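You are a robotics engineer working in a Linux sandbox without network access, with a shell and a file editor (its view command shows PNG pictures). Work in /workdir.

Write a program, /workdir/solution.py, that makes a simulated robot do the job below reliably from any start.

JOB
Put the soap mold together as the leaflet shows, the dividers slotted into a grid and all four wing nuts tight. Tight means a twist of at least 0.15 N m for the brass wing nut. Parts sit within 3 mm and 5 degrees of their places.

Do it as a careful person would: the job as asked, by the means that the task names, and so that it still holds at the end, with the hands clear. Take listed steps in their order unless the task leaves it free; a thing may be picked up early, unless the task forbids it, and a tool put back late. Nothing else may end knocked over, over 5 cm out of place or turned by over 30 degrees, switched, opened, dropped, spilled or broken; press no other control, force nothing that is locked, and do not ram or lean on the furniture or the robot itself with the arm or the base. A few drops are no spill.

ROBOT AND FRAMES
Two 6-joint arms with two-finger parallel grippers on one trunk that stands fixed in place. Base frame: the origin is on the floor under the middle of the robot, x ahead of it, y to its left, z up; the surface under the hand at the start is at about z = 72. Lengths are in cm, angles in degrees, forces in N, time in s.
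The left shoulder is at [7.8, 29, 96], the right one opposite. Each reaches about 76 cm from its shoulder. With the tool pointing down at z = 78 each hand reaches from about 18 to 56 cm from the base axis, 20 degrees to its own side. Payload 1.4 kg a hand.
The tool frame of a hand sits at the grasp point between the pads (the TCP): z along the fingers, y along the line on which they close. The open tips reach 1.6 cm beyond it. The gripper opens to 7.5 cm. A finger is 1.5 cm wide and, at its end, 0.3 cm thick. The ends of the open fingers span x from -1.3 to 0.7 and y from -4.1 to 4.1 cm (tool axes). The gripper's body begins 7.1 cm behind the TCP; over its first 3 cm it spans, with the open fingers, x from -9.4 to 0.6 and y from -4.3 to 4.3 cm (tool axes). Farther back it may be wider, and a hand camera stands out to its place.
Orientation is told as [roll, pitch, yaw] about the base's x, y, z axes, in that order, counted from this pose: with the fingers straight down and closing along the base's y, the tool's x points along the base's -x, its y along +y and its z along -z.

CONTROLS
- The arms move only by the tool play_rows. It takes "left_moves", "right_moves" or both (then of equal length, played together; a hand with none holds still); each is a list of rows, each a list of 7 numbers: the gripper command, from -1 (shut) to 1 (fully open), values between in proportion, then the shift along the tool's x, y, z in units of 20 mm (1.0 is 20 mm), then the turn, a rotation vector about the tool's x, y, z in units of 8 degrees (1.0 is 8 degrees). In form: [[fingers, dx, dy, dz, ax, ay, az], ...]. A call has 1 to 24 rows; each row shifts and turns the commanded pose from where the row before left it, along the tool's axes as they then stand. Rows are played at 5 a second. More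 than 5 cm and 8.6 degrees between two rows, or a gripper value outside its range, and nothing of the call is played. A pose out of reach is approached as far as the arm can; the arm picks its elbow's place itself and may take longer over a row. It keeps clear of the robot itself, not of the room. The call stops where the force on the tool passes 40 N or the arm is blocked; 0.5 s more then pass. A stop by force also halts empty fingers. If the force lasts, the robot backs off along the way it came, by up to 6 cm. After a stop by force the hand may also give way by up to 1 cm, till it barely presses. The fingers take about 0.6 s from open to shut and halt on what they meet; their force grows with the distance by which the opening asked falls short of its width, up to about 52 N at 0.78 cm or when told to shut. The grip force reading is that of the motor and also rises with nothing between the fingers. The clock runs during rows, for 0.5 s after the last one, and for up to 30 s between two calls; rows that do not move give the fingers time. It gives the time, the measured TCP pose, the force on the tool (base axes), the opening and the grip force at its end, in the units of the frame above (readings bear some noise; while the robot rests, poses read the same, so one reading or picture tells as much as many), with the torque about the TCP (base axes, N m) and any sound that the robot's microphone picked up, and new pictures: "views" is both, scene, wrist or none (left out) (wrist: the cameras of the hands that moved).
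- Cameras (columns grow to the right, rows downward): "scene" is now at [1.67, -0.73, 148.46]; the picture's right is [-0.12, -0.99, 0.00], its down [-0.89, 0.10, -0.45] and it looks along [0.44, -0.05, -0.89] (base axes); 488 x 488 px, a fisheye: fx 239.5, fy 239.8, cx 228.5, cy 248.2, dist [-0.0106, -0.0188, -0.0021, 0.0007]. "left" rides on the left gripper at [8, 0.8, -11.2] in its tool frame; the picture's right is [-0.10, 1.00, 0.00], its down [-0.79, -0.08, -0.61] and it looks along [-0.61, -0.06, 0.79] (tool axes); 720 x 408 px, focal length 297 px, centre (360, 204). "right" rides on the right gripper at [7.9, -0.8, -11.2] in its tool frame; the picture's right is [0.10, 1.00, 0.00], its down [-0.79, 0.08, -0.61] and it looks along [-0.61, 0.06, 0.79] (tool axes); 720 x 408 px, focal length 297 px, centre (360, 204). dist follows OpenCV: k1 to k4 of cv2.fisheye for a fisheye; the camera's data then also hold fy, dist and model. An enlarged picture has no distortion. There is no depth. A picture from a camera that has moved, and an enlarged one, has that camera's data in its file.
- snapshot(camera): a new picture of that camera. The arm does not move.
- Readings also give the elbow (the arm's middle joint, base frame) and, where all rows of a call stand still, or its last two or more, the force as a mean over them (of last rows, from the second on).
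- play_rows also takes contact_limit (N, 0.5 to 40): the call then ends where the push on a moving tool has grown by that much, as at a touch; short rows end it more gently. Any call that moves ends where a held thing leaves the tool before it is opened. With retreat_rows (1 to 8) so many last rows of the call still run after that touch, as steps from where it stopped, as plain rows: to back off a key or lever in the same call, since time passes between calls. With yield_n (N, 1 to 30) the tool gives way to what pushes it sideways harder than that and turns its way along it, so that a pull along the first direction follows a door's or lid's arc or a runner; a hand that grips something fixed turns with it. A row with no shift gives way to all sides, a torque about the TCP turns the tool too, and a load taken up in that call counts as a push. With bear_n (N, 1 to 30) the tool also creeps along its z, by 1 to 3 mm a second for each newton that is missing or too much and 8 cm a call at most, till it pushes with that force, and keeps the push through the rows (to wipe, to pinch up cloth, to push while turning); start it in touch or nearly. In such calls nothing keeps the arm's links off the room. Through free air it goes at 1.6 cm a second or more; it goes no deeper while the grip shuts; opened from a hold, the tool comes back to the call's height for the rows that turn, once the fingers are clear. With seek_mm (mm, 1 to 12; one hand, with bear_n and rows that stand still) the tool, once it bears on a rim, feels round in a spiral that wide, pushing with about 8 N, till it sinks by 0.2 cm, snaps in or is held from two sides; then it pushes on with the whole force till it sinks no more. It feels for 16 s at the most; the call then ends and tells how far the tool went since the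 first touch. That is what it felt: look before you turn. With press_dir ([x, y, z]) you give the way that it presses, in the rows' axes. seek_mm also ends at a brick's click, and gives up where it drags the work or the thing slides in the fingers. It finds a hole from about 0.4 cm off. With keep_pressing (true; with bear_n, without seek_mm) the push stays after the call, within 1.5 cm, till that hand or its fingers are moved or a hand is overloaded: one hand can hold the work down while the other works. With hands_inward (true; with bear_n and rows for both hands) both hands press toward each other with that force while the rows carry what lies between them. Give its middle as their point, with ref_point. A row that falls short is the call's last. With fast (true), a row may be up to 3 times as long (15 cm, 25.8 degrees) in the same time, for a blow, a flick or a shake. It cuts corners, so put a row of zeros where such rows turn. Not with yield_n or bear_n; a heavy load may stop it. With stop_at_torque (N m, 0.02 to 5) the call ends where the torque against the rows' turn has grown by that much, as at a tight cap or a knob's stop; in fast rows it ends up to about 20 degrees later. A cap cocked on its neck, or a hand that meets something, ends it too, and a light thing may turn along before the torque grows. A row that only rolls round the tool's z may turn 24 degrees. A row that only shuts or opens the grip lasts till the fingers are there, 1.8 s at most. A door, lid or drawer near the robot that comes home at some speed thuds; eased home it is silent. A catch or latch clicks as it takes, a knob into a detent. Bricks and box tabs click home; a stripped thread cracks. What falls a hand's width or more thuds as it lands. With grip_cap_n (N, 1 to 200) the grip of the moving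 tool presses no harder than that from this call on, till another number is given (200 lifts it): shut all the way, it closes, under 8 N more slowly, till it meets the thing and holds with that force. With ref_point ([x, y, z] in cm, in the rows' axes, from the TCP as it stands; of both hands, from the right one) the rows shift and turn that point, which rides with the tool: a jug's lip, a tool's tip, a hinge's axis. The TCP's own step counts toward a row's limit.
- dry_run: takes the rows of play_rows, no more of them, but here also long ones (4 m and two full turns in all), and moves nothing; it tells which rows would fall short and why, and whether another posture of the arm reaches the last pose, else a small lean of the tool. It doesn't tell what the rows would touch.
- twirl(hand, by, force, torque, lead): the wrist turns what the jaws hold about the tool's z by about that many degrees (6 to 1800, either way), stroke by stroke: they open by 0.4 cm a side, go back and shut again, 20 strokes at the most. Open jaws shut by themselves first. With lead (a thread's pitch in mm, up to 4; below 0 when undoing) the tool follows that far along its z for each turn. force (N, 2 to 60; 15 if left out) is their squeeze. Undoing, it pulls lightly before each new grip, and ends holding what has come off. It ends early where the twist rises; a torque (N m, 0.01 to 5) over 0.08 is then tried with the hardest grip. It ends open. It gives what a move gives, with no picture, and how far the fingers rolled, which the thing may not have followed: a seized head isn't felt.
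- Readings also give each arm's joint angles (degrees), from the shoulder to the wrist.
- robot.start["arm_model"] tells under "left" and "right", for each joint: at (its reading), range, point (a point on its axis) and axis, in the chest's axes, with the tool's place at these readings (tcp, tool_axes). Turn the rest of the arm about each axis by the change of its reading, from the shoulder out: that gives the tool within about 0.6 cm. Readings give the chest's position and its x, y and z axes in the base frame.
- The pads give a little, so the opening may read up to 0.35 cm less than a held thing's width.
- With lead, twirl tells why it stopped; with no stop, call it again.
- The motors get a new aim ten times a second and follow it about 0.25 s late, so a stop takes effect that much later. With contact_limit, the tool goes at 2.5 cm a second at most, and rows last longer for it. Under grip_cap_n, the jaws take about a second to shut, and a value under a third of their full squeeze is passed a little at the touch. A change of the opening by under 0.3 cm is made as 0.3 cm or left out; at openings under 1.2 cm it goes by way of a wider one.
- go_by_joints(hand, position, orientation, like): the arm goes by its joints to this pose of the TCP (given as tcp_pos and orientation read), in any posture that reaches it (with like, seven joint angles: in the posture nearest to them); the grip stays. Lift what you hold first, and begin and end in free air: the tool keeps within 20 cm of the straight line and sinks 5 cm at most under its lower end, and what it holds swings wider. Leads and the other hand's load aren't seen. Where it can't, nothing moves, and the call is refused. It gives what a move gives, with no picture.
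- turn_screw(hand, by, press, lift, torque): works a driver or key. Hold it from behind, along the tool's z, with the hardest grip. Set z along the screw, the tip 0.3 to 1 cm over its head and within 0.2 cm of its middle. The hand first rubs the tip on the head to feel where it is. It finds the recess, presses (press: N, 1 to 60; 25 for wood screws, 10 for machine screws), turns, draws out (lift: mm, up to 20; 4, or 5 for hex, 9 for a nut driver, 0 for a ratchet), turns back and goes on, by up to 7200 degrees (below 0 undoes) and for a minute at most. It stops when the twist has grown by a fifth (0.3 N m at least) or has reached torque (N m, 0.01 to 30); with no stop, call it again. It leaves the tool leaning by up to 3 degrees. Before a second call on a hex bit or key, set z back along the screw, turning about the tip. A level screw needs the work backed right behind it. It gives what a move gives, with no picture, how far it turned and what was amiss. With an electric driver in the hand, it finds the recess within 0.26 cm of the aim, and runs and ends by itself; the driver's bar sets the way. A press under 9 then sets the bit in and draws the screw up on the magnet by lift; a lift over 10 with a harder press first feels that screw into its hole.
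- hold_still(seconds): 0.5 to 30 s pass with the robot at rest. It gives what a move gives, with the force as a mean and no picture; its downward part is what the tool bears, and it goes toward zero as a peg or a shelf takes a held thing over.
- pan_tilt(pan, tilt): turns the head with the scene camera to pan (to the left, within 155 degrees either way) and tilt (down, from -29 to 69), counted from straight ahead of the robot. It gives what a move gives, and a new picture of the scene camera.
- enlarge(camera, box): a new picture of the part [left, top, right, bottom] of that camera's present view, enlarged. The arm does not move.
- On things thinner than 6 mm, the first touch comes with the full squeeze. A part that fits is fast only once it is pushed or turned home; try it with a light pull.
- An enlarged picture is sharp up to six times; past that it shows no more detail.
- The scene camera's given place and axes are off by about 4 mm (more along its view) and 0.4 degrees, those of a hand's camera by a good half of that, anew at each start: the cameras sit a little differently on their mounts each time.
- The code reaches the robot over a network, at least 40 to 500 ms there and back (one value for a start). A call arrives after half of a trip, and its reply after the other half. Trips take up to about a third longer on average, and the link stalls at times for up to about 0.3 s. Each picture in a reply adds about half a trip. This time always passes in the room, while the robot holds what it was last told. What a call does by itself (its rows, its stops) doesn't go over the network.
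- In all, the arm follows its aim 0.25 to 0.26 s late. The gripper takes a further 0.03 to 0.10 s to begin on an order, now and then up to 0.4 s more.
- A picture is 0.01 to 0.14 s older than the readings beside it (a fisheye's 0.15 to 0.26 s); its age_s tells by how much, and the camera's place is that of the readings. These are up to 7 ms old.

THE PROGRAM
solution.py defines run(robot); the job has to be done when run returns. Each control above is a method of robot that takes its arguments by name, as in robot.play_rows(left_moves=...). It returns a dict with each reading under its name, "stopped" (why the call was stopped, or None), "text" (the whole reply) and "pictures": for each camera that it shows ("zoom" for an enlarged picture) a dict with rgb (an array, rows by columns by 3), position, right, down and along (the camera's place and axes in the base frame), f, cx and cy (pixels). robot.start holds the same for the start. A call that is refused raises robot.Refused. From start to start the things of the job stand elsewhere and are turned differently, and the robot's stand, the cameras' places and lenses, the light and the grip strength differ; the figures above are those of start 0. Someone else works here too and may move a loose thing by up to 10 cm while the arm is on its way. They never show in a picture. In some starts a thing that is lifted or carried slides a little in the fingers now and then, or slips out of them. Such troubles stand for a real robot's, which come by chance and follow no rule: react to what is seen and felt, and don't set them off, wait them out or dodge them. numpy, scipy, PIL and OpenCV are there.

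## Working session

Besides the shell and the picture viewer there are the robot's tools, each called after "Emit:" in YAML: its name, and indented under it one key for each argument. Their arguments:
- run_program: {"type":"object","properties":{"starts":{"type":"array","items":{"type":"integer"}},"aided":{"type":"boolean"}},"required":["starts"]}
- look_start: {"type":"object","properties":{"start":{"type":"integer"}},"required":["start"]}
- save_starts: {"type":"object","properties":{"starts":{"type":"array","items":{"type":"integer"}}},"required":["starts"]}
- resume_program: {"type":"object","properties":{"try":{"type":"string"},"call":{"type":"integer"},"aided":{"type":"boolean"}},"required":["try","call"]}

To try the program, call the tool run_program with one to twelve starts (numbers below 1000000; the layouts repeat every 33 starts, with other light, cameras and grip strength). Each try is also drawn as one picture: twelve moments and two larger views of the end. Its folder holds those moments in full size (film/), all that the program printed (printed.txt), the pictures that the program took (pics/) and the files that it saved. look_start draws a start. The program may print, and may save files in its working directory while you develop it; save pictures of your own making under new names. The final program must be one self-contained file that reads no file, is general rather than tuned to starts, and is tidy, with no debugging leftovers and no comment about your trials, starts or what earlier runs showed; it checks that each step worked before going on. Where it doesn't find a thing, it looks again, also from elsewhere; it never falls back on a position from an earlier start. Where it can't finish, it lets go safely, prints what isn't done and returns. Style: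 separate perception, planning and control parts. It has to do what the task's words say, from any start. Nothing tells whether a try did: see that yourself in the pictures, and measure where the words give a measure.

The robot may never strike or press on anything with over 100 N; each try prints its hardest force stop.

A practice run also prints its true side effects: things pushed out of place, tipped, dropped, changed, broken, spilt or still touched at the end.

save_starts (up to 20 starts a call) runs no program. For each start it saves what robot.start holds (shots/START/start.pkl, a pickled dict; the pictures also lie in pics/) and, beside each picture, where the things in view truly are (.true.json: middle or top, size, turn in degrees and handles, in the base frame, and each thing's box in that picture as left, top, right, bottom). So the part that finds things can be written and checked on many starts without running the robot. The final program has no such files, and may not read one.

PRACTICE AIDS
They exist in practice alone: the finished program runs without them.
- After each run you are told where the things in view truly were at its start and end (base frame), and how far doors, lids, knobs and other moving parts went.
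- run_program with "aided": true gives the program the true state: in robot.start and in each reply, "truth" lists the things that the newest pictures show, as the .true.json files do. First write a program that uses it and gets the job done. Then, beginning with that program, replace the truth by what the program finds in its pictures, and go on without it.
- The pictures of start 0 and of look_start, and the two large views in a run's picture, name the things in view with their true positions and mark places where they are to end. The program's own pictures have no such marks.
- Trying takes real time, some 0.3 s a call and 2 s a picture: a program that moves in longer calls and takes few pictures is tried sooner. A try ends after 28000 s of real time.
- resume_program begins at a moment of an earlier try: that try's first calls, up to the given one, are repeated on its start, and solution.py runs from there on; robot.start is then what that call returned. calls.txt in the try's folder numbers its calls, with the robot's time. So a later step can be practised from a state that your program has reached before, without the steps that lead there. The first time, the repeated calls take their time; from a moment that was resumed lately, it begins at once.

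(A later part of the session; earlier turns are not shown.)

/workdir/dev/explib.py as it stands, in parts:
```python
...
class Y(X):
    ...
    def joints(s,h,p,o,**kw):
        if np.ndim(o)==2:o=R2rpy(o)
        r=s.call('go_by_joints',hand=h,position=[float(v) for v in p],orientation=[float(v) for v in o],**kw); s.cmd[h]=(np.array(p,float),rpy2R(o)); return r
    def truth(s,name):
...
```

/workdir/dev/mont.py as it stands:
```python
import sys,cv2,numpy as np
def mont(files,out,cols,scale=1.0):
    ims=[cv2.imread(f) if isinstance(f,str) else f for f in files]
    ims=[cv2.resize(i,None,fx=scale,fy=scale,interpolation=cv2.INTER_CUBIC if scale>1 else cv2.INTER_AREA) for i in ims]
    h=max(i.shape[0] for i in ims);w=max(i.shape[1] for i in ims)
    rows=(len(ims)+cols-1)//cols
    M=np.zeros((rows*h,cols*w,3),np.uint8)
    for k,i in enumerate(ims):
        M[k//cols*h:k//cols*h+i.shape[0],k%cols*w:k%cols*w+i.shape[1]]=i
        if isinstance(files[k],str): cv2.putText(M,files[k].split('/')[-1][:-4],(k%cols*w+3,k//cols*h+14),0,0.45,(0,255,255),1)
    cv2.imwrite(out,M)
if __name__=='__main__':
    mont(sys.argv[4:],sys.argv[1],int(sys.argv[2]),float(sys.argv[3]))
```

```bash
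mkdir -p /workdir/dev/src; cd /workdir; cat > dev/src/a_geometry.py <<'EOF'
"""Assembles the soap mold with two soft arms, steered by the cameras.

Parts of this file: geometry, part models, perception, arm model, planning, control, the job.
Lengths are in cm; angles are in radians unless a name or a comment says degrees.
"""
import itertools

import cv2
import numpy as np
from scipy import ndimage
from scipy.spatial import ConvexHull
from scipy.spatial.transform import Rotation

# ======================================================================================
# Geometry
# ======================================================================================

X, Y, Z = np.eye(3)
DEG = np.pi / 180
TOOL_DOWN = np.diag([-1.0, 1.0, -1.0])


def unit(v):
    v = np.asarray(v, float)
    return v / np.maximum(np.linalg.norm(v, axis=-1, keepdims=True), 1e-12)


def length(v):
    return float(np.linalg.norm(v))


def wrap(angle):
    return (angle + np.pi) % (2 * np.pi) - np.pi


def turn(vector):
    """The rotation matrix of a rotation vector."""
    return cv2.Rodrigues(np.array(vector, float))[0]


def turn_of(rotation):
    """The rotation vector of a rotation matrix."""
    return Rotation.from_matrix(rotation).as_rotvec()


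def frame(position=(0, 0, 0), rotation=None):
    pose = np.eye(4)
    pose[:3, 3] = position
    if rotation is not None:
        pose[:3, :3] = rotation
    return pose


def flat(x, y, z, yaw=0.0):
    return frame((x, y, z), turn(Z * yaw))


def inverse(pose):
    return frame(-pose[:3, :3].T @ pose[:3, 3], pose[:3, :3].T)


def apply(pose, points):
    return np.asarray(points, float) @ pose[:3, :3].T + pose[:3, 3]


def yaw_of(pose):
    return float(np.arctan2(pose[1, 0], pose[0, 0]))


def shifted(pose, shift):
    return frame(pose[:3, 3] + shift, pose[:3, :3])


def twisted(pose, twist, pivot):
    """The pose after a shift twist[:3] and a turn twist[3:] about the pivot."""
    rotation = turn(twist[3:])
    return frame(pivot + rotation @ (pose[:3, 3] - pivot) + twist[:3], rotation @ pose[:3, :3])


def twist_between(start, end):
    return np.r_[end[:3, 3] - start[:3, 3], turn_of(end[:3, :3] @ start[:3, :3].T)]


def blend(start, end, share):
    return twisted(start, twist_between(start, end) * share, start[:3, 3])


def angle_between(a, b):
    return float(np.arccos(np.clip(unit(a) @ unit(b), -1, 1)))


def tool_rotation(degrees):
    """The tool's axes for [roll, pitch, yaw] as the robot tells them."""
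    return Rotation.from_euler("xyz", degrees, degrees=True).as_matrix() @ TOOL_DOWN


def tool_degrees(rotation):
    return Rotation.from_matrix(rotation @ TOOL_DOWN).as_euler("xyz", degrees=True)


def tool_axes(approach, closing):
    """The tool's axes with z along approach and y as near to closing as can be."""
    z = unit(approach)
    y = unit(closing - z * (closing @ z))
    return np.column_stack([np.cross(y, z), y, z])


EOF
cat > dev/src/b_models.py <<'EOF'
# ======================================================================================
# Models of the kit and of the gripper, as unions of convex solids
# ======================================================================================

TABLE_Z = 72.0
PLATE = np.array([21.0, 29.0, 2.0])
STUD_X, STUD_Y, STUD_TOP = 8.55, 11.2, 9.7
WALL_HEIGHT, DIVIDER_HEIGHT, BAR_HEIGHT = 5.0, 4.4, 1.2
HOLE_SIDE = 0.25                      # a long wall's holes lie this far behind its middle
WHITE_PLACES = (-2.4, 2.4)
GREEN_PLACES = (-6.3, -2.1, 2.1, 6.3)
RACK_PITCH, RACK_FLOOR = 4.2, 0.8

TABLE, PINE, OAK, RACK, DARK, SHEET, WHITE, GREEN, BRASS, STEEL, HOLE, ROBOT, UNKNOWN = range(13)


class Solid:
    """The convex hull of some corners: its face planes and its edges."""

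    def __init__(self, corners, material, decal=False):
        corners = np.array(corners, float)
        hull = ConvexHull(corners)
        _, first, face = np.unique(hull.equations.round(4) + 0.0, axis=0, return_index=True,
                                   return_inverse=True)
        self.corners, self.material = corners[hull.vertices], material
        self.planes = hull.equations[first]
        self.edges = []
        for i, j in zip(*np.nonzero(hull.neighbors > np.arange(len(face))[:, None])):
            normals = self.planes[face[[i, hull.neighbors[i, j]]], :3]
            if normals[0] @ normals[1] < 0.9999 and not (decal and normals[:, 2].max() < 0.5):
                self.edges.append((*corners[np.delete(hull.simplices[i], j)], *normals))


def box(x, y, z, material, decal=False):
    return Solid(list(itertools.product(x, y, z)), material, decal)


def slab(outline, y, material):
    """An outline in x and z, drawn out along y."""
    return Solid([(x, side, z) for x, z in outline for side in y], material)


def round_solid(x, y, rings, material, decal=False, sides=12):
    """A body of revolution about an upright axis, from (height, radius) pairs."""
    angles = (np.arange(sides) + 0.5) * 2 * np.pi / sides
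    grow = 2 / (1 + np.cos(np.pi / sides))
    return Solid([(x + grow * r * np.cos(a), y + grow * r * np.sin(a), z)
                  for z, r in rings for a in angles], material, decal)


def panel(x0, x1, z0, z1, cuts):
    """A rectangle with its corners cut: bottom left, bottom right, top right, top left."""
    a, b, c, d = cuts
    return [(x0, z0 + a), (x0 + a, z0), (x1 - b, z0), (x1, z0 + b),
            (x1, z1 - c), (x1 - c, z1), (x0 + d, z1), (x0, z1 - d)]


def both(half):
    return (-half, half)


class Shape:
    """Solids, with points spread along their edges for matching against pictures."""

    def __init__(self, solids, spacing=0.2):
        self.solids = solids
        rows = []
        for solid in solids:
            for a, b, n1, n2 in solid.edges:
                count = max(1, int(round(length(b - a) / spacing)))
                for i in range(count):
                    rows.append(np.r_[a + (b - a) * (i + 0.5) / count, unit(b - a), n1, n2,
                                      length(b - a) / count, (i * 0.618034 + len(rows) * 1e-9) % 1])
        rows = np.array(rows)
        self.points, self.tangents = rows[:, 0:3], rows[:, 3:6]
        self.normals1, self.normals2 = rows[:, 6:9], rows[:, 9:12]
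        self.spacing, self.rank = rows[:, 12], rows[:, 13]
        self.crease = (self.normals1 * self.normals2).sum(1) < 0.8
        corners = np.vstack([solid.corners for solid in solids])
        self.low, self.high = corners.min(0), corners.max(0)
        self.corners = np.array(list(itertools.product(*zip(self.low, self.high))))


def base_shape():
    top = PLATE[2]
    solids = [box(both(PLATE[0] / 2), both(PLATE[1] / 2), (0, top), OAK),
              box(both(6.5), both(10.0), (top, top + 0.01), SHEET, decal=True)]
    for x, y in itertools.product(both(STUD_X), both(STUD_Y)):
        solids.append(round_solid(x, y, [(top, 0.29), (STUD_TOP - 0.2, 0.29), (STUD_TOP, 0.17)], STEEL))
    return Shape(solids)


def long_wall_shape():
    h, cut = WALL_HEIGHT / 2, 0.15
    solids = [box(both(13.4), (-0.6, 1.1), both(h), PINE),
              slab(panel(-10.45, 10.45, -h, h, [cut] * 4), (-1.1, -0.6), PINE),
              slab(panel(11.95, 13.4, -h, h, [cut, 0, 0, cut]), (-1.1, -0.6), PINE),
              slab(panel(-13.4, -11.95, -h, h, [0, cut, cut, 0]), (-1.1, -0.6), PINE)]
    solids += [round_solid(x, HOLE_SIDE, [(h, 0.35), (h + 0.01, 0.35)], HOLE, decal=True)
               for x in both(STUD_Y)]
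    return Shape(solids)


def short_wall_shape():
    h, cut, lead = WALL_HEIGHT / 2, 0.25, 0.15
    near, far = WHITE_PLACES[1] - 0.25, WHITE_PLACES[1] + 0.25
    return Shape([slab(panel(-7.65, 7.65, -h, h, [cut] * 4), (-0.25, 0.7), PINE),
                  slab(panel(-near, near, -h, h, [lead] * 4), (-0.7, -0.25), PINE),
                  slab(panel(far, 7.65, -h, h, [lead, cut, cut, lead]), (-0.7, -0.25), PINE),
                  slab(panel(-7.65, -far, -h, h, [cut, lead, lead, cut]), (-0.7, -0.25), PINE)])


def divider_shape(half, slots, up, material):
    """A divider whose slots open upward (up = 1) or downward (up = -1)."""
    h, cut = DIVIDER_HEIGHT / 2, 0.2
    stops = [-half] + [x + side for x in slots for side in both(0.25)] + [half]
    outlines = [panel(-half, half, -h, 0, [cut, cut, 0, 0])]
    outlines += [panel(a, b, 0, h, [0, 0, cut, cut]) for a, b in zip(stops[::2], stops[1::2])]
    return Shape([slab([(x, up * z) for x, z in outline], both(0.2), material) for outline in outlines])


def bar_shape():
    h = BAR_HEIGHT / 2
    return Shape([box(both(9.9), both(1.0), both(h), DARK)]
                 + [round_solid(x, 0, [(h, 0.35), (h + 0.01, 0.35)], HOLE, decal=True)
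                    for x in both(STUD_X)])


def nut_shape():
    """The origin is the middle of the hub's underside; the wings spread along x and rise along z."""
    wing = [(0.6, 0.25), (1.7, 1.15), (1.6, 1.8), (1.15, 1.9), (0.55, 0.9)]
    return Shape([round_solid(0, 0, [(0, 0.75), (0.9, 0.64)], BRASS, sides=16)]
                 + [slab([(side * x, z) for x, z in wing], both(0.12), BRASS) for side in both(1)],
                 spacing=0.1)


def rack_shape(half_x, half_y, rail_x):
    """A divider holder; its dividers run along x."""
    return Shape([box(both(half_x), both(half_y), (0, RACK_FLOOR), RACK)]
                 + [box((x - 0.6, x + 0.6), both(half_y), (RACK_FLOOR, 2.0), RACK) for x in both(rail_x)])


SHAPES = {
    "base": base_shape(),
    "long wall": long_wall_shape(),
    "short wall": short_wall_shape(),
    "white divider": divider_shape(10.9, GREEN_PLACES, 1, WHITE),
    "green divider": divider_shape(7.1, WHITE_PLACES, -1, GREEN),
    "bar": bar_shape(),
    "nut": nut_shape(),
    "white rack": rack_shape(9.0, 4.2, 7.9),
    "green rack": rack_shape(5.2, 8.4, 4.1),
}


def finger_shape(side):
    """A finger in tool axes, with its pad at y = 0."""
    def solid(sections):
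        return Solid([(x, side * y, z) for z, back, thick in sections
                      for x in (back, 0.7) for y in (0, thick)], ROBOT)
    return Shape([solid([(1.6, -0.35, 0.3), (-1.2, -2.7, 0.75)]),
                  solid([(-1.2, -2.7, 0.75), (-3.8, -5.3, 1.8)]),
                  solid([(-3.8, -5.3, 1.8), (-6.3, -9.0, 2.6), (-7.1, -9.0, 2.6)])])


FINGERS = {side: finger_shape(side) for side in both(1)}
PALM = Shape([box((-9.4, 0.7), both(4.3), (-10.1, -6.3), ROBOT),
              round_solid(-4.4, 0, [(-19.5, 3.0), (-10.1, 3.0)], ROBOT)], spacing=1.0)


class Body:
    """A thing in the room with its believed pose."""

    def __init__(self, kind, pose, shape=None):
        self.kind, self.pose = kind, pose
        self.shape = shape or SHAPES[kind]

    @property
    def position(self):
        return self.pose[:3, 3]


EOF
cat > dev/src/c_vision.py <<'EOF'
# ======================================================================================
# Perception: fitting the models' edges to pictures
# ======================================================================================

# A material's look on an upward face: log brightness, log(red / green), log(blue / green).
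LOOKS = np.array([
    [4.35, -0.32, 0.22],   # TABLE
    [4.90, 0.30, -0.52],   # PINE
    [4.35, 0.40, -0.50],   # OAK
    [3.95, 0.28, -0.40],   # RACK
    [3.65, 0.22, -0.08],   # DARK
    [5.05, 0.03, -0.02],   # SHEET
    [5.20, 0.02, -0.02],   # WHITE
    [4.70, -0.40, -0.25],  # GREEN
    [4.15, 0.38, -0.62],   # BRASS
    [4.30, 0.03, 0.00],    # STEEL
    [3.20, 0.15, -0.15],   # HOLE
    [4.00, 0.00, 0.05],    # ROBOT
    [4.30, 0.00, 0.00],    # UNKNOWN
])
SIDE_SHADE = 0.45            # how much darker an upright face is
BRIGHTNESS_WEIGHT = 0.4


class View:
    """One picture with its camera. The pose's columns are the picture's right, down and along."""

    def __init__(self, picture, pose=None, blockers=()):
        self.rgb = picture["rgb"].astype(np.float32)
        self.told = frame(picture["position"], np.linalg.qr(np.column_stack(
            [picture["along"], picture["right"], picture["down"]]))[0][:, [1, 2, 0]])
        self.told[:3, :3] *= np.sign(np.diag(self.told[:3, :3].T @ np.column_stack(
            [picture["right"], picture["down"], picture["along"]])))
        self.pose = self.told.copy() if pose is None else pose
        self.f, self.centre = picture["f"], np.array([picture["cx"], picture["cy"]]) - 0.5
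        self.size = np.array(self.rgb.shape[1::-1])
        self.blockers = list(blockers)
        logs = np.log(cv2.GaussianBlur(self.rgb, (0, 0), 0.7) + 12)
        self.looks = np.dstack([logs.mean(2), logs[..., 0] - logs[..., 1], logs[..., 2] - logs[..., 1]])

    @property
    def eye(self):
        return self.pose[:3, 3]

    def project(self, points):
        """Pixels and depths of points."""
        local = (points - self.eye) @ self.pose[:3, :3]
        depth = local[..., 2]
        return self.centre + self.f * local[..., :2] / np.maximum(depth, 1e-3)[..., None], depth

    def rays(self, pixels):
        """Directions through pixels, scaled to a depth of one."""
        plane = (np.asarray(pixels, float) - self.centre) / self.f
        return np.concatenate([plane, np.ones_like(plane[..., :1])], -1) @ self.pose[:3, :3].T

    def on_level(self, pixels, z):
        rays = self.rays(pixels)
        return self.eye + rays * ((z - self.eye[2]) / rays[..., 2])[..., None]

    def inside(self, pixels, margin=0):
        return ((pixels >= margin) & (pixels <= self.size - 1 - margin)).all(-1)

    def sample(self, image, pixels):
        grid = pixels.reshape(len(pixels), -1, 2).astype(np.float32)
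        values = cv2.remap(image, grid, None, cv2.INTER_LINEAR, borderMode=cv2.BORDER_REPLICATE)
        return values.reshape(pixels.shape[:-1] + image.shape[2:])

    def covers(self, corners, pixels):
        """Which pixels lie within the picture of these corners' bounds."""
        spots, depth = self.project(corners)
        if depth.min() < 0.5:
            return np.full(len(pixels), depth.max() > 0.5)
        return ((pixels >= spots.min(0)) & (pixels <= spots.max(0))).all(1)

    def cast(self, pixels, bodies):
        """What each pixel should show: depth, number of the body (-1 for none), material, normal."""
        rays = self.rays(pixels)
        downward = rays[:, 2] < -0.05
        depth = np.where(downward, (TABLE_Z - self.eye[2]) / np.minimum(rays[:, 2], -0.05), 1e4)
        spot = self.eye + rays * depth[:, None]
        on_table = downward & (spot[:, 0] > 12) & (spot[:, 0] < 90) & (np.abs(spot[:, 1]) < 70)
        material = np.where(on_table, TABLE, UNKNOWN)
        owner, normal = np.full(len(pixels), -1), np.tile(Z, (len(pixels), 1))
        for number, body in enumerate(bodies):
            near = np.nonzero(self.covers(apply(body.pose, body.shape.corners), pixels))[0]
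            if not len(near):
                continue
            eye, local = apply(inverse(body.pose), self.eye), rays[near] @ body.pose[:3, :3]
            for solid in body.shape.solids:
                some = np.nonzero(self.covers(apply(body.pose, solid.corners), pixels[near]))[0]
                if not len(some):
                    continue
                rate = local[some] @ solid.planes[:, :3].T
                rate[np.abs(rate) < 1e-9] = 1e-9
                cross = -(solid.planes[:, :3] @ eye + solid.planes[:, 3]) / rate
                entries = np.where(rate < 0, cross, -np.inf)
                entry, leave = entries.max(1), np.where(rate > 0, cross, np.inf).min(1)
                hit = (entry < leave) & (entry > 0) & (entry < depth[near[some]] - 1e-6)
                index = near[some[hit]]
                depth[index], owner[index], material[index] = entry[hit], number, solid.material
                normal[index] = solid.planes[entries[hit].argmax(1), :3] @ body.pose[:3, :3].T
        return depth, owner, material, normal


class Freedom:
    """A way in which bodies or views may be off together: spread holds one-sigma twists as columns."""

    def __init__(self, movers, pivot, spread):
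        self.movers, self.pivot, self.spread = list(movers), np.array(pivot, float), spread
        self.state = np.zeros(spread.shape[1])

    def step(self, change):
        twist = self.spread @ change
        for mover in self.movers:
            mover.pose = twisted(mover.pose, twist, self.pivot)
        self.pivot = self.pivot + twist[:3]
        self.state = self.state + change


def spread_of(shift, degrees, axes=np.eye(3)):
    """One-sigma twists: shifts along the axes and turns about them; zeros are left out."""
    spread = np.zeros((6, 6))
    spread[:3, :3] = axes * np.broadcast_to(shift, 3)
    spread[3:, 3:] = axes * np.broadcast_to(degrees, 3) * DEG
    return spread[:, np.abs(spread).sum(0) > 0]


def sliding(bodies, shift, degrees):
    """The freedom of things that stand on the table."""
    return Freedom(bodies, np.mean([b.position for b in bodies], 0),
                   spread_of((shift, shift, 0), (0, 0, degrees)))


class Edges:
    """The model edges that one view should show, and how well each offset across them fits."""

    def __init__(self, view, targets, scenery, gap):
        self.view = view
        bodies = list(targets) + [b for b in scenery if b not in targets] + view.blockers
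        found = [self._facing(body, gap) for body in targets]
        self.owner = np.concatenate([np.full(len(f[0]), i) for i, f in enumerate(found)])
        self.points, self.pixels, self.across, self.depth = (np.concatenate(c) for c in zip(*found))
        count = len(self.owner)
        probes = np.concatenate([self.pixels + side * self.across for side in (-1.2, 1.2, -0.05, 0.05)])
        depth, owner, material, normal = (a.reshape(4, count, *a.shape[1:]) for a in view.cast(probes, bodies))
        hidden = depth[2:].min(0) < self.depth - 0.12
        same = (material[0] == material[1]) & ((normal[0] * normal[1]).sum(1) > 0.9) \
            & (np.abs(depth[0] - depth[1]) < 0.3 + 6 * self.depth / view.f)
        keep = ~hidden & ~same & (owner[:2] == self.owner).any(0) & (material[:2] != ROBOT).all(0)
        self.materials = material[:2]
        self.expected = LOOKS[material[:2]]
        self.expected[..., 0] -= SIDE_SHADE * (1 - np.clip(normal[:2, :, 2], 0, 1))
        self.materials, self.expected = self.materials[:, keep], self.expected[:, keep]
        for name in ("owner", "points", "pixels", "across", "depth"):
            setattr(self, name, getattr(self, name)[keep])

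    def _facing(self, body, gap):
        """Points on a body's outline and on its creases that face the camera, about gap pixels apart."""
        shape, view = body.shape, self.view
        sight = apply(inverse(body.pose), view.eye) - shape.points
        front1, front2 = (sight * shape.normals1).sum(1) > 0, (sight * shape.normals2).sum(1) > 0
        keep = np.nonzero((front1 != front2) | (front1 & shape.crease))[0]
        points = apply(body.pose, shape.points[keep])
        pixels, depth = view.project(points)
        along = (view.project(points + 0.01 * shape.tangents[keep] @ body.pose[:3, :3].T)[0] - pixels) / 0.01
        apart = np.linalg.norm(along, axis=1) * shape.spacing[keep]
        good = (depth > 2) & view.inside(pixels, 4) & (shape.rank[keep] < apart / gap) & (apart > 0.3)
        return points[good], pixels[good], unit(along[good])[:, ::-1] * (1, -1), depth[good]

    def rates(self, targets, freedom):
        """Pixels by which each point moves across its edge for one sigma of a freedom."""
        view = self.view
        sign = np.array([body in freedom.movers for body in targets], float)[self.owner] \
            - (view in freedom.movers)
        back = -(self.across * (self.pixels - view.centre)).sum(1) / view.f
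        pull = np.column_stack([self.across, back]) @ view.pose[:3, :3].T * (view.f / self.depth)[:, None]
        return np.hstack([pull, np.cross(self.points - freedom.pivot, pull)]) @ freedom.spread * sign[:, None]

    def _profile(self, image, offsets):
        line = self.pixels[:, None] + self.across[:, None] * offsets[..., None]
        along = self.across[:, None, ::-1] * (1.2, -1.2)
        return sum(self.view.sample(image, line + k * along) for k in (-1, 0, 1)) / 3

    def scores(self, reach):
        """For whole-pixel offsets within reach: how much the picture there looks like this edge."""
        looks = self._profile(self.view.looks, np.arange(-reach - 2.0, reach + 3)[None])
        sides = np.stack([looks[:, :-4] + looks[:, 1:-3], looks[:, 3:-1] + looks[:, 4:]]) / 2
        weights = np.array([BRIGHTNESS_WEIGHT, 1, 1])
        step = (sides[1] - sides[0]) * weights
        wanted = ((self.expected[1] - self.expected[0]) * weights)[:, None]
        size = np.linalg.norm(wanted, axis=2)
        known = self.materials != UNKNOWN
        signed = known.all(0)[:, None] & (size > 0.1)
        contrast = np.where(signed, (step * wanted).sum(2) / np.maximum(size, 0.1),
                            0.6 * np.linalg.norm(step, axis=2))
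        contrast = np.maximum(contrast, 0)
        strength = contrast ** 2 / (contrast ** 2 + (0.3 * np.clip(size, 0.15, 0.8)) ** 2)
        slack = 0.17 + 0.15 * size + 0.15 * np.isin(self.materials, (STEEL, WHITE, HOLE))[..., None]
        miss = ((sides[..., 1:] - self.expected[:, :, None, 1:]) ** 2).sum(3) / slack ** 2
        self.contrast = contrast
        return strength * np.exp(-0.5 * (miss * known[..., None]).sum(0))

    def sharpen(self, offsets):
        """Moves whole-pixel offsets onto the steepest change of colour."""
        steps = np.arange(-3, 3.01, 0.5)
        colours = self._profile(self.view.rgb, offsets[:, None] + steps)
        way = unit(colours[:, 9:11].mean(1) - colours[:, 2:4].mean(1))
        slope = np.maximum(np.einsum("nsc,nc->ns", colours[:, 2:] - colours[:, :-2], way), 0)
        slope = np.maximum(slope - 0.3 * slope[:, 3:8].max(1, keepdims=True), 0) + 1e-6
        centre = np.zeros(len(offsets))
        for _ in range(3):
            weight = slope * np.exp(-0.5 * ((steps[1:-1] - centre[:, None]) / 1.3) ** 2)
            centre = (weight * steps[1:-1]).sum(1) / weight.sum(1)
        return offsets + centre


class Match:
    """The outcome of a fit: how well each body's edges are borne out, and what doubt is left."""

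    def __init__(self, targets, owner, agreement, freedoms, covariance):
        self.targets, self.owner, self.agreement = targets, owner, agreement
        self.freedoms, self.covariance = freedoms, covariance

    def _of(self, bodies):
        return self.agreement[np.isin(self.owner, [self.targets.index(b) for b in bodies or self.targets])]

    def quality(self, *bodies):
        values = self._of(bodies)
        return float(values.sum() / (len(values) + 3))

    def support(self, *bodies):
        return float(self._of(bodies).sum())

    def doubt(self, mover, point, against=None):
        """The standard deviation of a mover's point along x, y and z, against another mover's."""
        rates = np.hstack([
            (f.spread[:3] + np.cross(f.spread[3:].T, point - f.pivot).T)
            * ((mover in f.movers) - (against in f.movers)) for f in self.freedoms])
        return np.sqrt(np.diag(rates @ self.covariance @ rates.T))


def search_freedoms(scores, rates, state, reach, random):
    """The step that puts most edge points on likely edges, by a narrowing random search."""
    if len(scores) > 500:
        some = random.choice(len(scores), 500, replace=False)
        scores, rates = scores[some], rates[some]
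    rows = np.arange(len(scores)) * scores.shape[1]
    mean, root = -state, np.eye(len(state))
    for _ in range(9):
        blur = max(0.3 * np.median(np.linalg.norm(rates @ root, axis=1)), 0.8)
        field = ndimage.gaussian_filter1d(ndimage.maximum_filter1d(scores, 2 * int(blur / 2) + 1, axis=1),
                                          blur * 0.7, axis=1, mode="constant")
        field[:, [0, -1]] = field.mean(1, keepdims=True)
        steps = mean + random.standard_normal((700, len(state))) @ root.T
        offsets = np.clip(np.rint(steps @ rates.T + reach), 0, 2 * reach).astype(np.intp)
        worth = field.ravel()[offsets + rows].mean(1) - 0.002 * ((steps + state) ** 2).sum(1)
        best = steps[np.argsort(-worth)[:35]]
        mean = best[:12].mean(0)
        root = np.linalg.cholesky(0.75 * (best - mean).T @ (best - mean) / 35 + 0.25 * root @ root.T
                                  + 1e-9 * np.eye(len(state)))
    return mean


def fit(views, targets, freedoms, scenery=(), searches=1, gap=6.0):
    """Moves bodies and views within their freedoms till the targets' edges lie on the pictures' edges."""
    random = np.random.default_rng(1)
    splits = np.cumsum([len(f.state) for f in freedoms])[:-1]
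    match = Match(targets, np.zeros(0, int), np.zeros(0), freedoms, np.eye(sum(len(f.state) for f in freedoms)))
    for stage in range(searches + 2):
        seen = [e for e in (Edges(view, targets, scenery, gap) for view in views) if len(e.owner)]
        if not seen:
            break
        state = np.concatenate([f.state for f in freedoms])
        rates = np.vstack([np.hstack([e.rates(targets, f) for f in freedoms]) for e in seen])
        reach = 5
        if stage < searches:
            reach = int(np.clip(2.5 * np.percentile(np.linalg.norm(rates, axis=1), 80) + 3, 6, 70))
        scores = np.vstack([e.scores(reach) for e in seen])
        step = search_freedoms(scores, rates, state, reach, random) if stage < searches else 0 * state
        contrast = np.vstack([e.contrast for e in seen])
        peaks = scores * (contrast >= ndimage.maximum_filter1d(contrast, 3, axis=1))
        bounds = np.cumsum([len(e.owner) for e in seen])[:-1]
        for width in (2.5, 1.5, 1.0) if stage <= searches else (1.2, 0.8):
            apart = np.arange(-reach, reach + 1) - (rates @ step)[:, None]
            pick = (peaks / (1 + (apart / width) ** 2)).argmax(1)
            worth = peaks[np.arange(len(pick)), pick]
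            offsets = np.concatenate([e.sharpen(o) for e, o in zip(seen, np.split(pick - reach, bounds))])
            for _ in range(4):
                agreement = worth / (1 + ((offsets - rates @ step) / width) ** 2) ** 2
                information = rates.T @ (rates * agreement[:, None]) + np.eye(len(state))
                step = np.linalg.solve(information, rates.T @ (agreement * offsets) - state)
        for freedom, change in zip(freedoms, np.split(step, splits)):
            freedom.step(change)
        agreement = worth / (1 + ((offsets - rates @ step) / 1.3) ** 4)
        match = Match(targets, np.concatenate([e.owner for e in seen]), agreement, freedoms,
                      np.linalg.inv(information))
    return match


EOF
cat > dev/lib.py <<'EOF'
import glob,pickle,json,sys,time,os
_src=''.join(open(f).read() for f in sorted(glob.glob('/workdir/dev/src/*.py')))
open('/tmp/_built.py','w').write(_src)
exec(compile(_src,'/tmp/_built.py','exec'))
np.set_printoptions(precision=2,suppress=True,linewidth=200)
KIND={'long mold wall':'long wall','short mold wall':'short wall','dark clamp bar':'bar','long white divider':'white divider','short green divider':'green divider'}
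def nut_lying(c,yaw):
    ax=np.array([np.cos(yaw),np.sin(yaw),0]); return frame(np.array([c[0],c[1],72.75])-0.95*ax,np.column_stack([np.cross(Z,ax),Z,ax]))
def truth_bodies(T):
    out=[]
    for t in T:
        c=t['centre'];y=t['yaw']*DEG
        if t['name'] in KIND: out.append(Body(KIND[t['name']],flat(*c,y)))
        elif 'nut' in t['name']: out.append(Body('nut',nut_lying(c,y+np.pi)))
        elif 'base' in t['name']: out.append(Body('base',flat(c[0],c[1],72,y+np.pi/2)))
        elif 'narrow' in t['name']: out.append(Body('white rack',flat(c[0],c[1],72,y+np.pi/2)))
        elif 'wide' in t['name']: out.append(Body('green rack',flat(c[0],c[1],72,y+np.pi/2)))
    return out
def overlay(view,targets,scenery=(),k=2,gap=4.0,score=True):
    im=cv2.resize(view.rgb.astype(np.uint8)[...,::-1],None,fx=k,fy=k,interpolation=cv2.INTER_CUBIC)
    e=Edges(view,targets,scenery,gap)
    if len(e.owner):
        s=e.scores(1).max(1)
        for p,q in zip(e.pixels,s):
            c=tuple(int(v) for v in np.rint(((p+.5)*k-.5)*16))
            cv2.circle(im,c,14 if k>1 else 8,(0,int(255*min(1,q*2)),int(255*min(1,2-2*q))) if score else (255,0,255),-1,cv2.LINE_AA,4)
    return im
sys.path.insert(0,'/workdir/dev')
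from mont import mont
def start0():
    L=pickle.load(open('/workdir/runs/008_start0/log.pkl','rb'))
    B=[b for b in truth_bodies(L[0][2]['truth'])]
    return B+[Body('base',flat(55,-2,72)),Body('white rack',flat(49.5,31.6,72,2*DEG)),Body('green rack',flat(46.2,-27.2,72,5*DEG))]
EOF
cat > dev/t4.py <<'EOF'
from lib import *
B=start0()
L=pickle.load(open('runs/008_start0/log.pkl','rb'))
V=[View(r['pictures']['zoom']) for n,kw,r in L if n=='enlarge']
t=time.time()
F=[Freedom(V,V[0].eye,spread_of(.4,.4))]
T=[b for b in B if b.kind not in('nut','white rack','green rack')]
m=fit(V,T,F,B);print(time.time()-t,m.quality(),twist_between(V[0].told,V[0].pose)*[1,1,1,57,57,57])
F=[Freedom(V,V[0].eye,spread_of(.1,.1))]+[sliding([b],.05,.4) for b in T]
m=fit(V,T,F,B,searches=0);print(time.time()-t,m.quality(),twist_between(V[0].told,V[0].pose)*[1,1,1,57,57,57])
for b in T:print(b.kind,b.position,yaw_of(b.pose)/DEG,m.quality(b))
mont([overlay(v,B,k=2)[150:800] for v in V[:3]],'/tmp/m.png',2)
EOF
PYTHONPATH=dev python3 dev/t4.py
```

```text
Traceback (most recent call last):
  File "/workdir/dev/t4.py", line 1, in <module>
    from lib import *
  File "/workdir/dev/lib.py", line 4, in <module>
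    exec(compile(_src,'/tmp/_built.py','exec'))
    ~~~~^^^^^^^^^^^^^^^^^^^^^^^^^^^^^^^^^^^^^^^
  File "/tmp/_built.py", line 8, in <module>
    import cv2
ModuleNotFoundError: No module named 'cv2'
```

View /tmp/m.png

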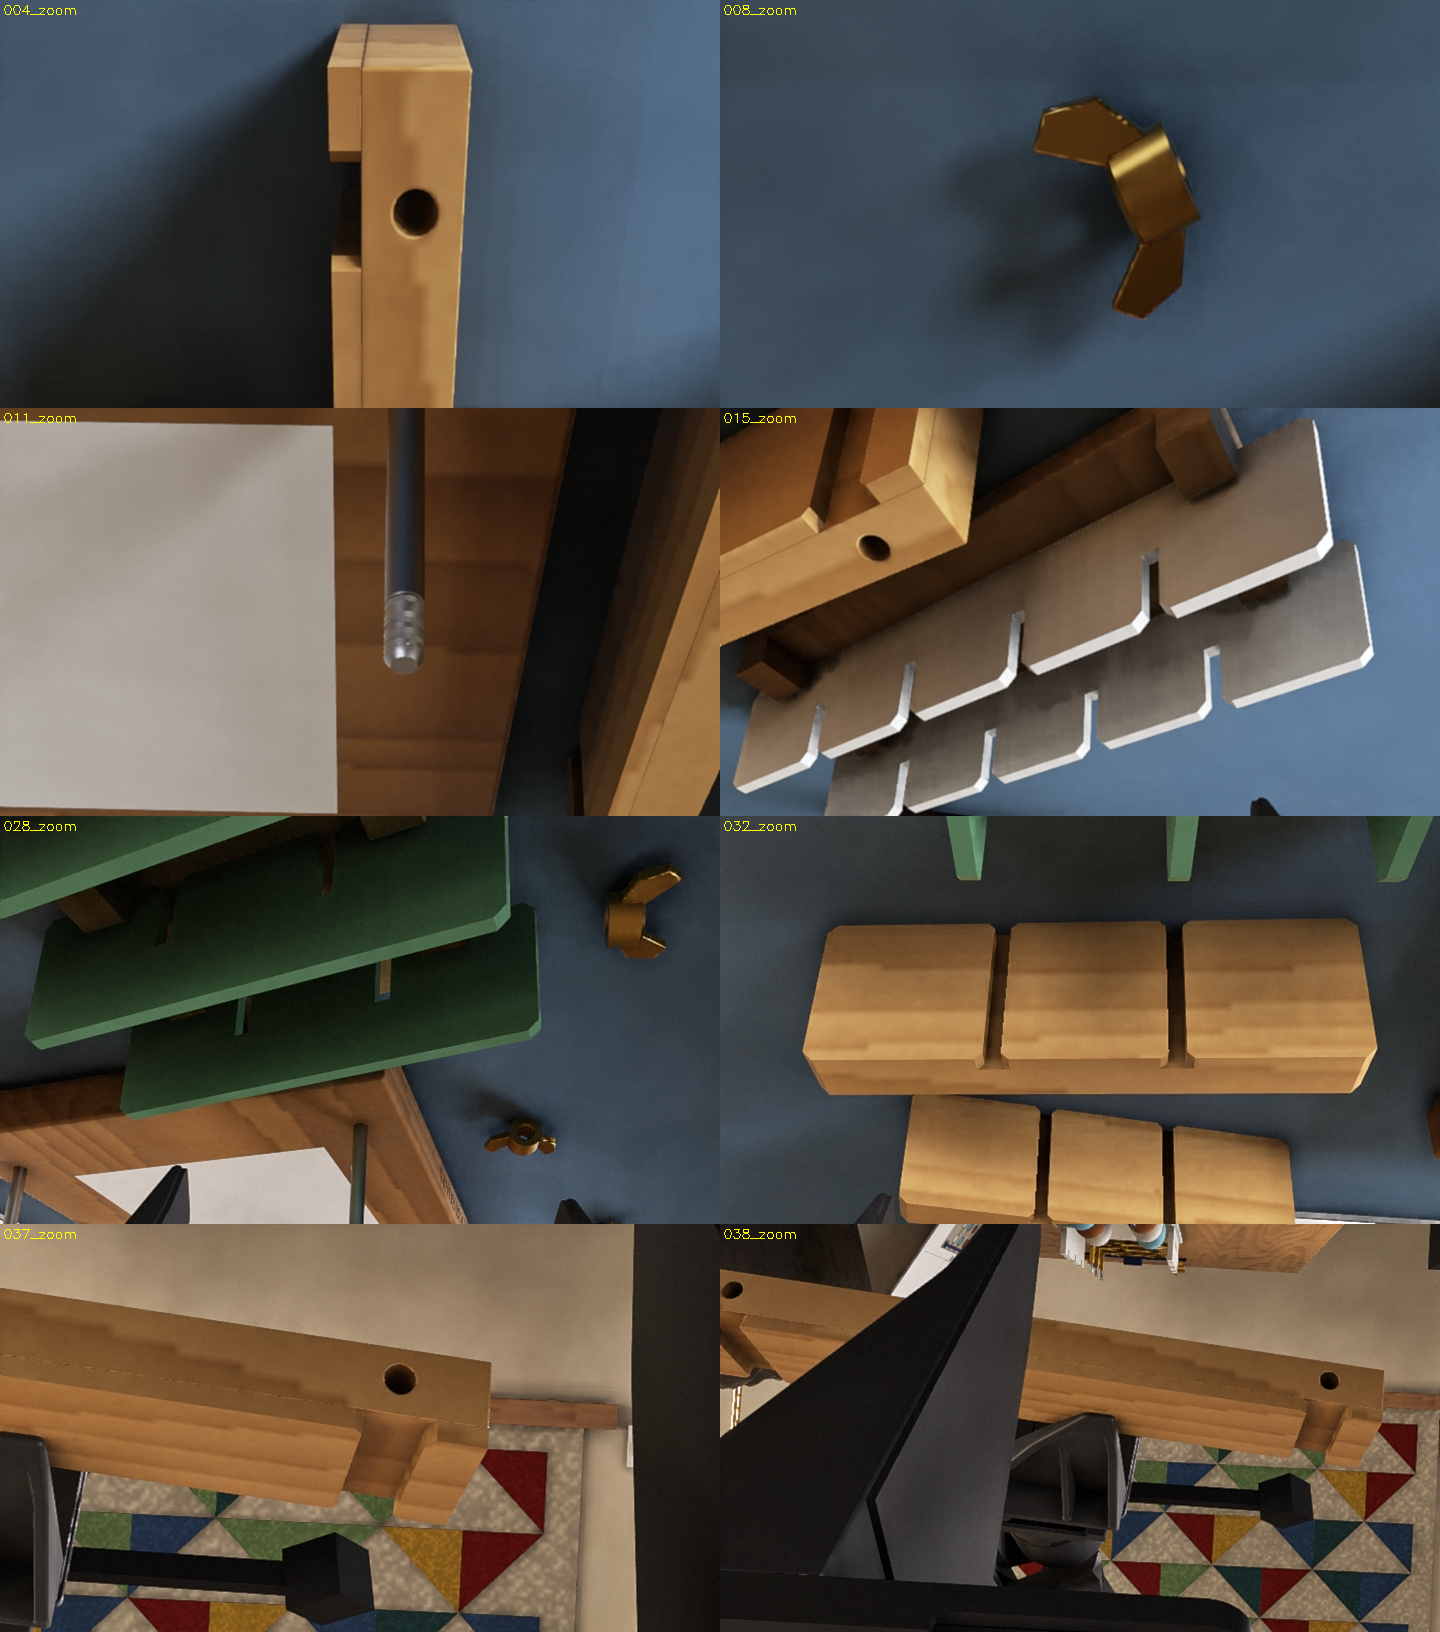

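```bash
cd /workdir; python3 dev/t4.py
```

```text
0.18328261375427246 0.3285745722334157 [-0.22 -0.33  0.79  0.05  0.33 -0.04]
0.3060462474822998 0.34676981294498466 [-0.21 -0.35  0.8   0.06  0.35 -0.04]
long wall [49.6  15.79 74.5 ] 0.7910002931235339 0.3766745318148154
short wall [ 59.27 -30.01  74.5 ] -83.14082759002493 0.2988426796422079
bar [ 38.47 -48.78  72.6 ] -29.200469535212896 0.5223140064513067
long wall [59.25 23.21 74.5 ] -3.8322934868342426 0.3412497965264765
short wall [ 67.97 -28.58  74.5 ] -95.92161951109118 0.23909012710383712
bar [56.26 46.67 72.6 ] 138.66687540731274 0.4699328374321842
white divider [49.39 33.7  75.  ] 1.9867519723506393 0.5911587949556515
white divider [49.5 29.5 75. ] 2.0860134291980423 0.5884729166618551
green divider [ 45.61 -20.91  75.  ] 5.115364088951428 0.2570117046268916
green divider [ 46.  -25.1  75. ] 5.039113507554771 0.19900009794209458
green divider [ 46.4  -29.29  75.  ] 5.059347410600427 0.1627178111231978
green divider [ 46.79 -33.49  75.  ] 5.020228266316947 0.15681727965259015
base [55.18 -2.   72.  ] -0.09882298765167365 0.350443513552173
```

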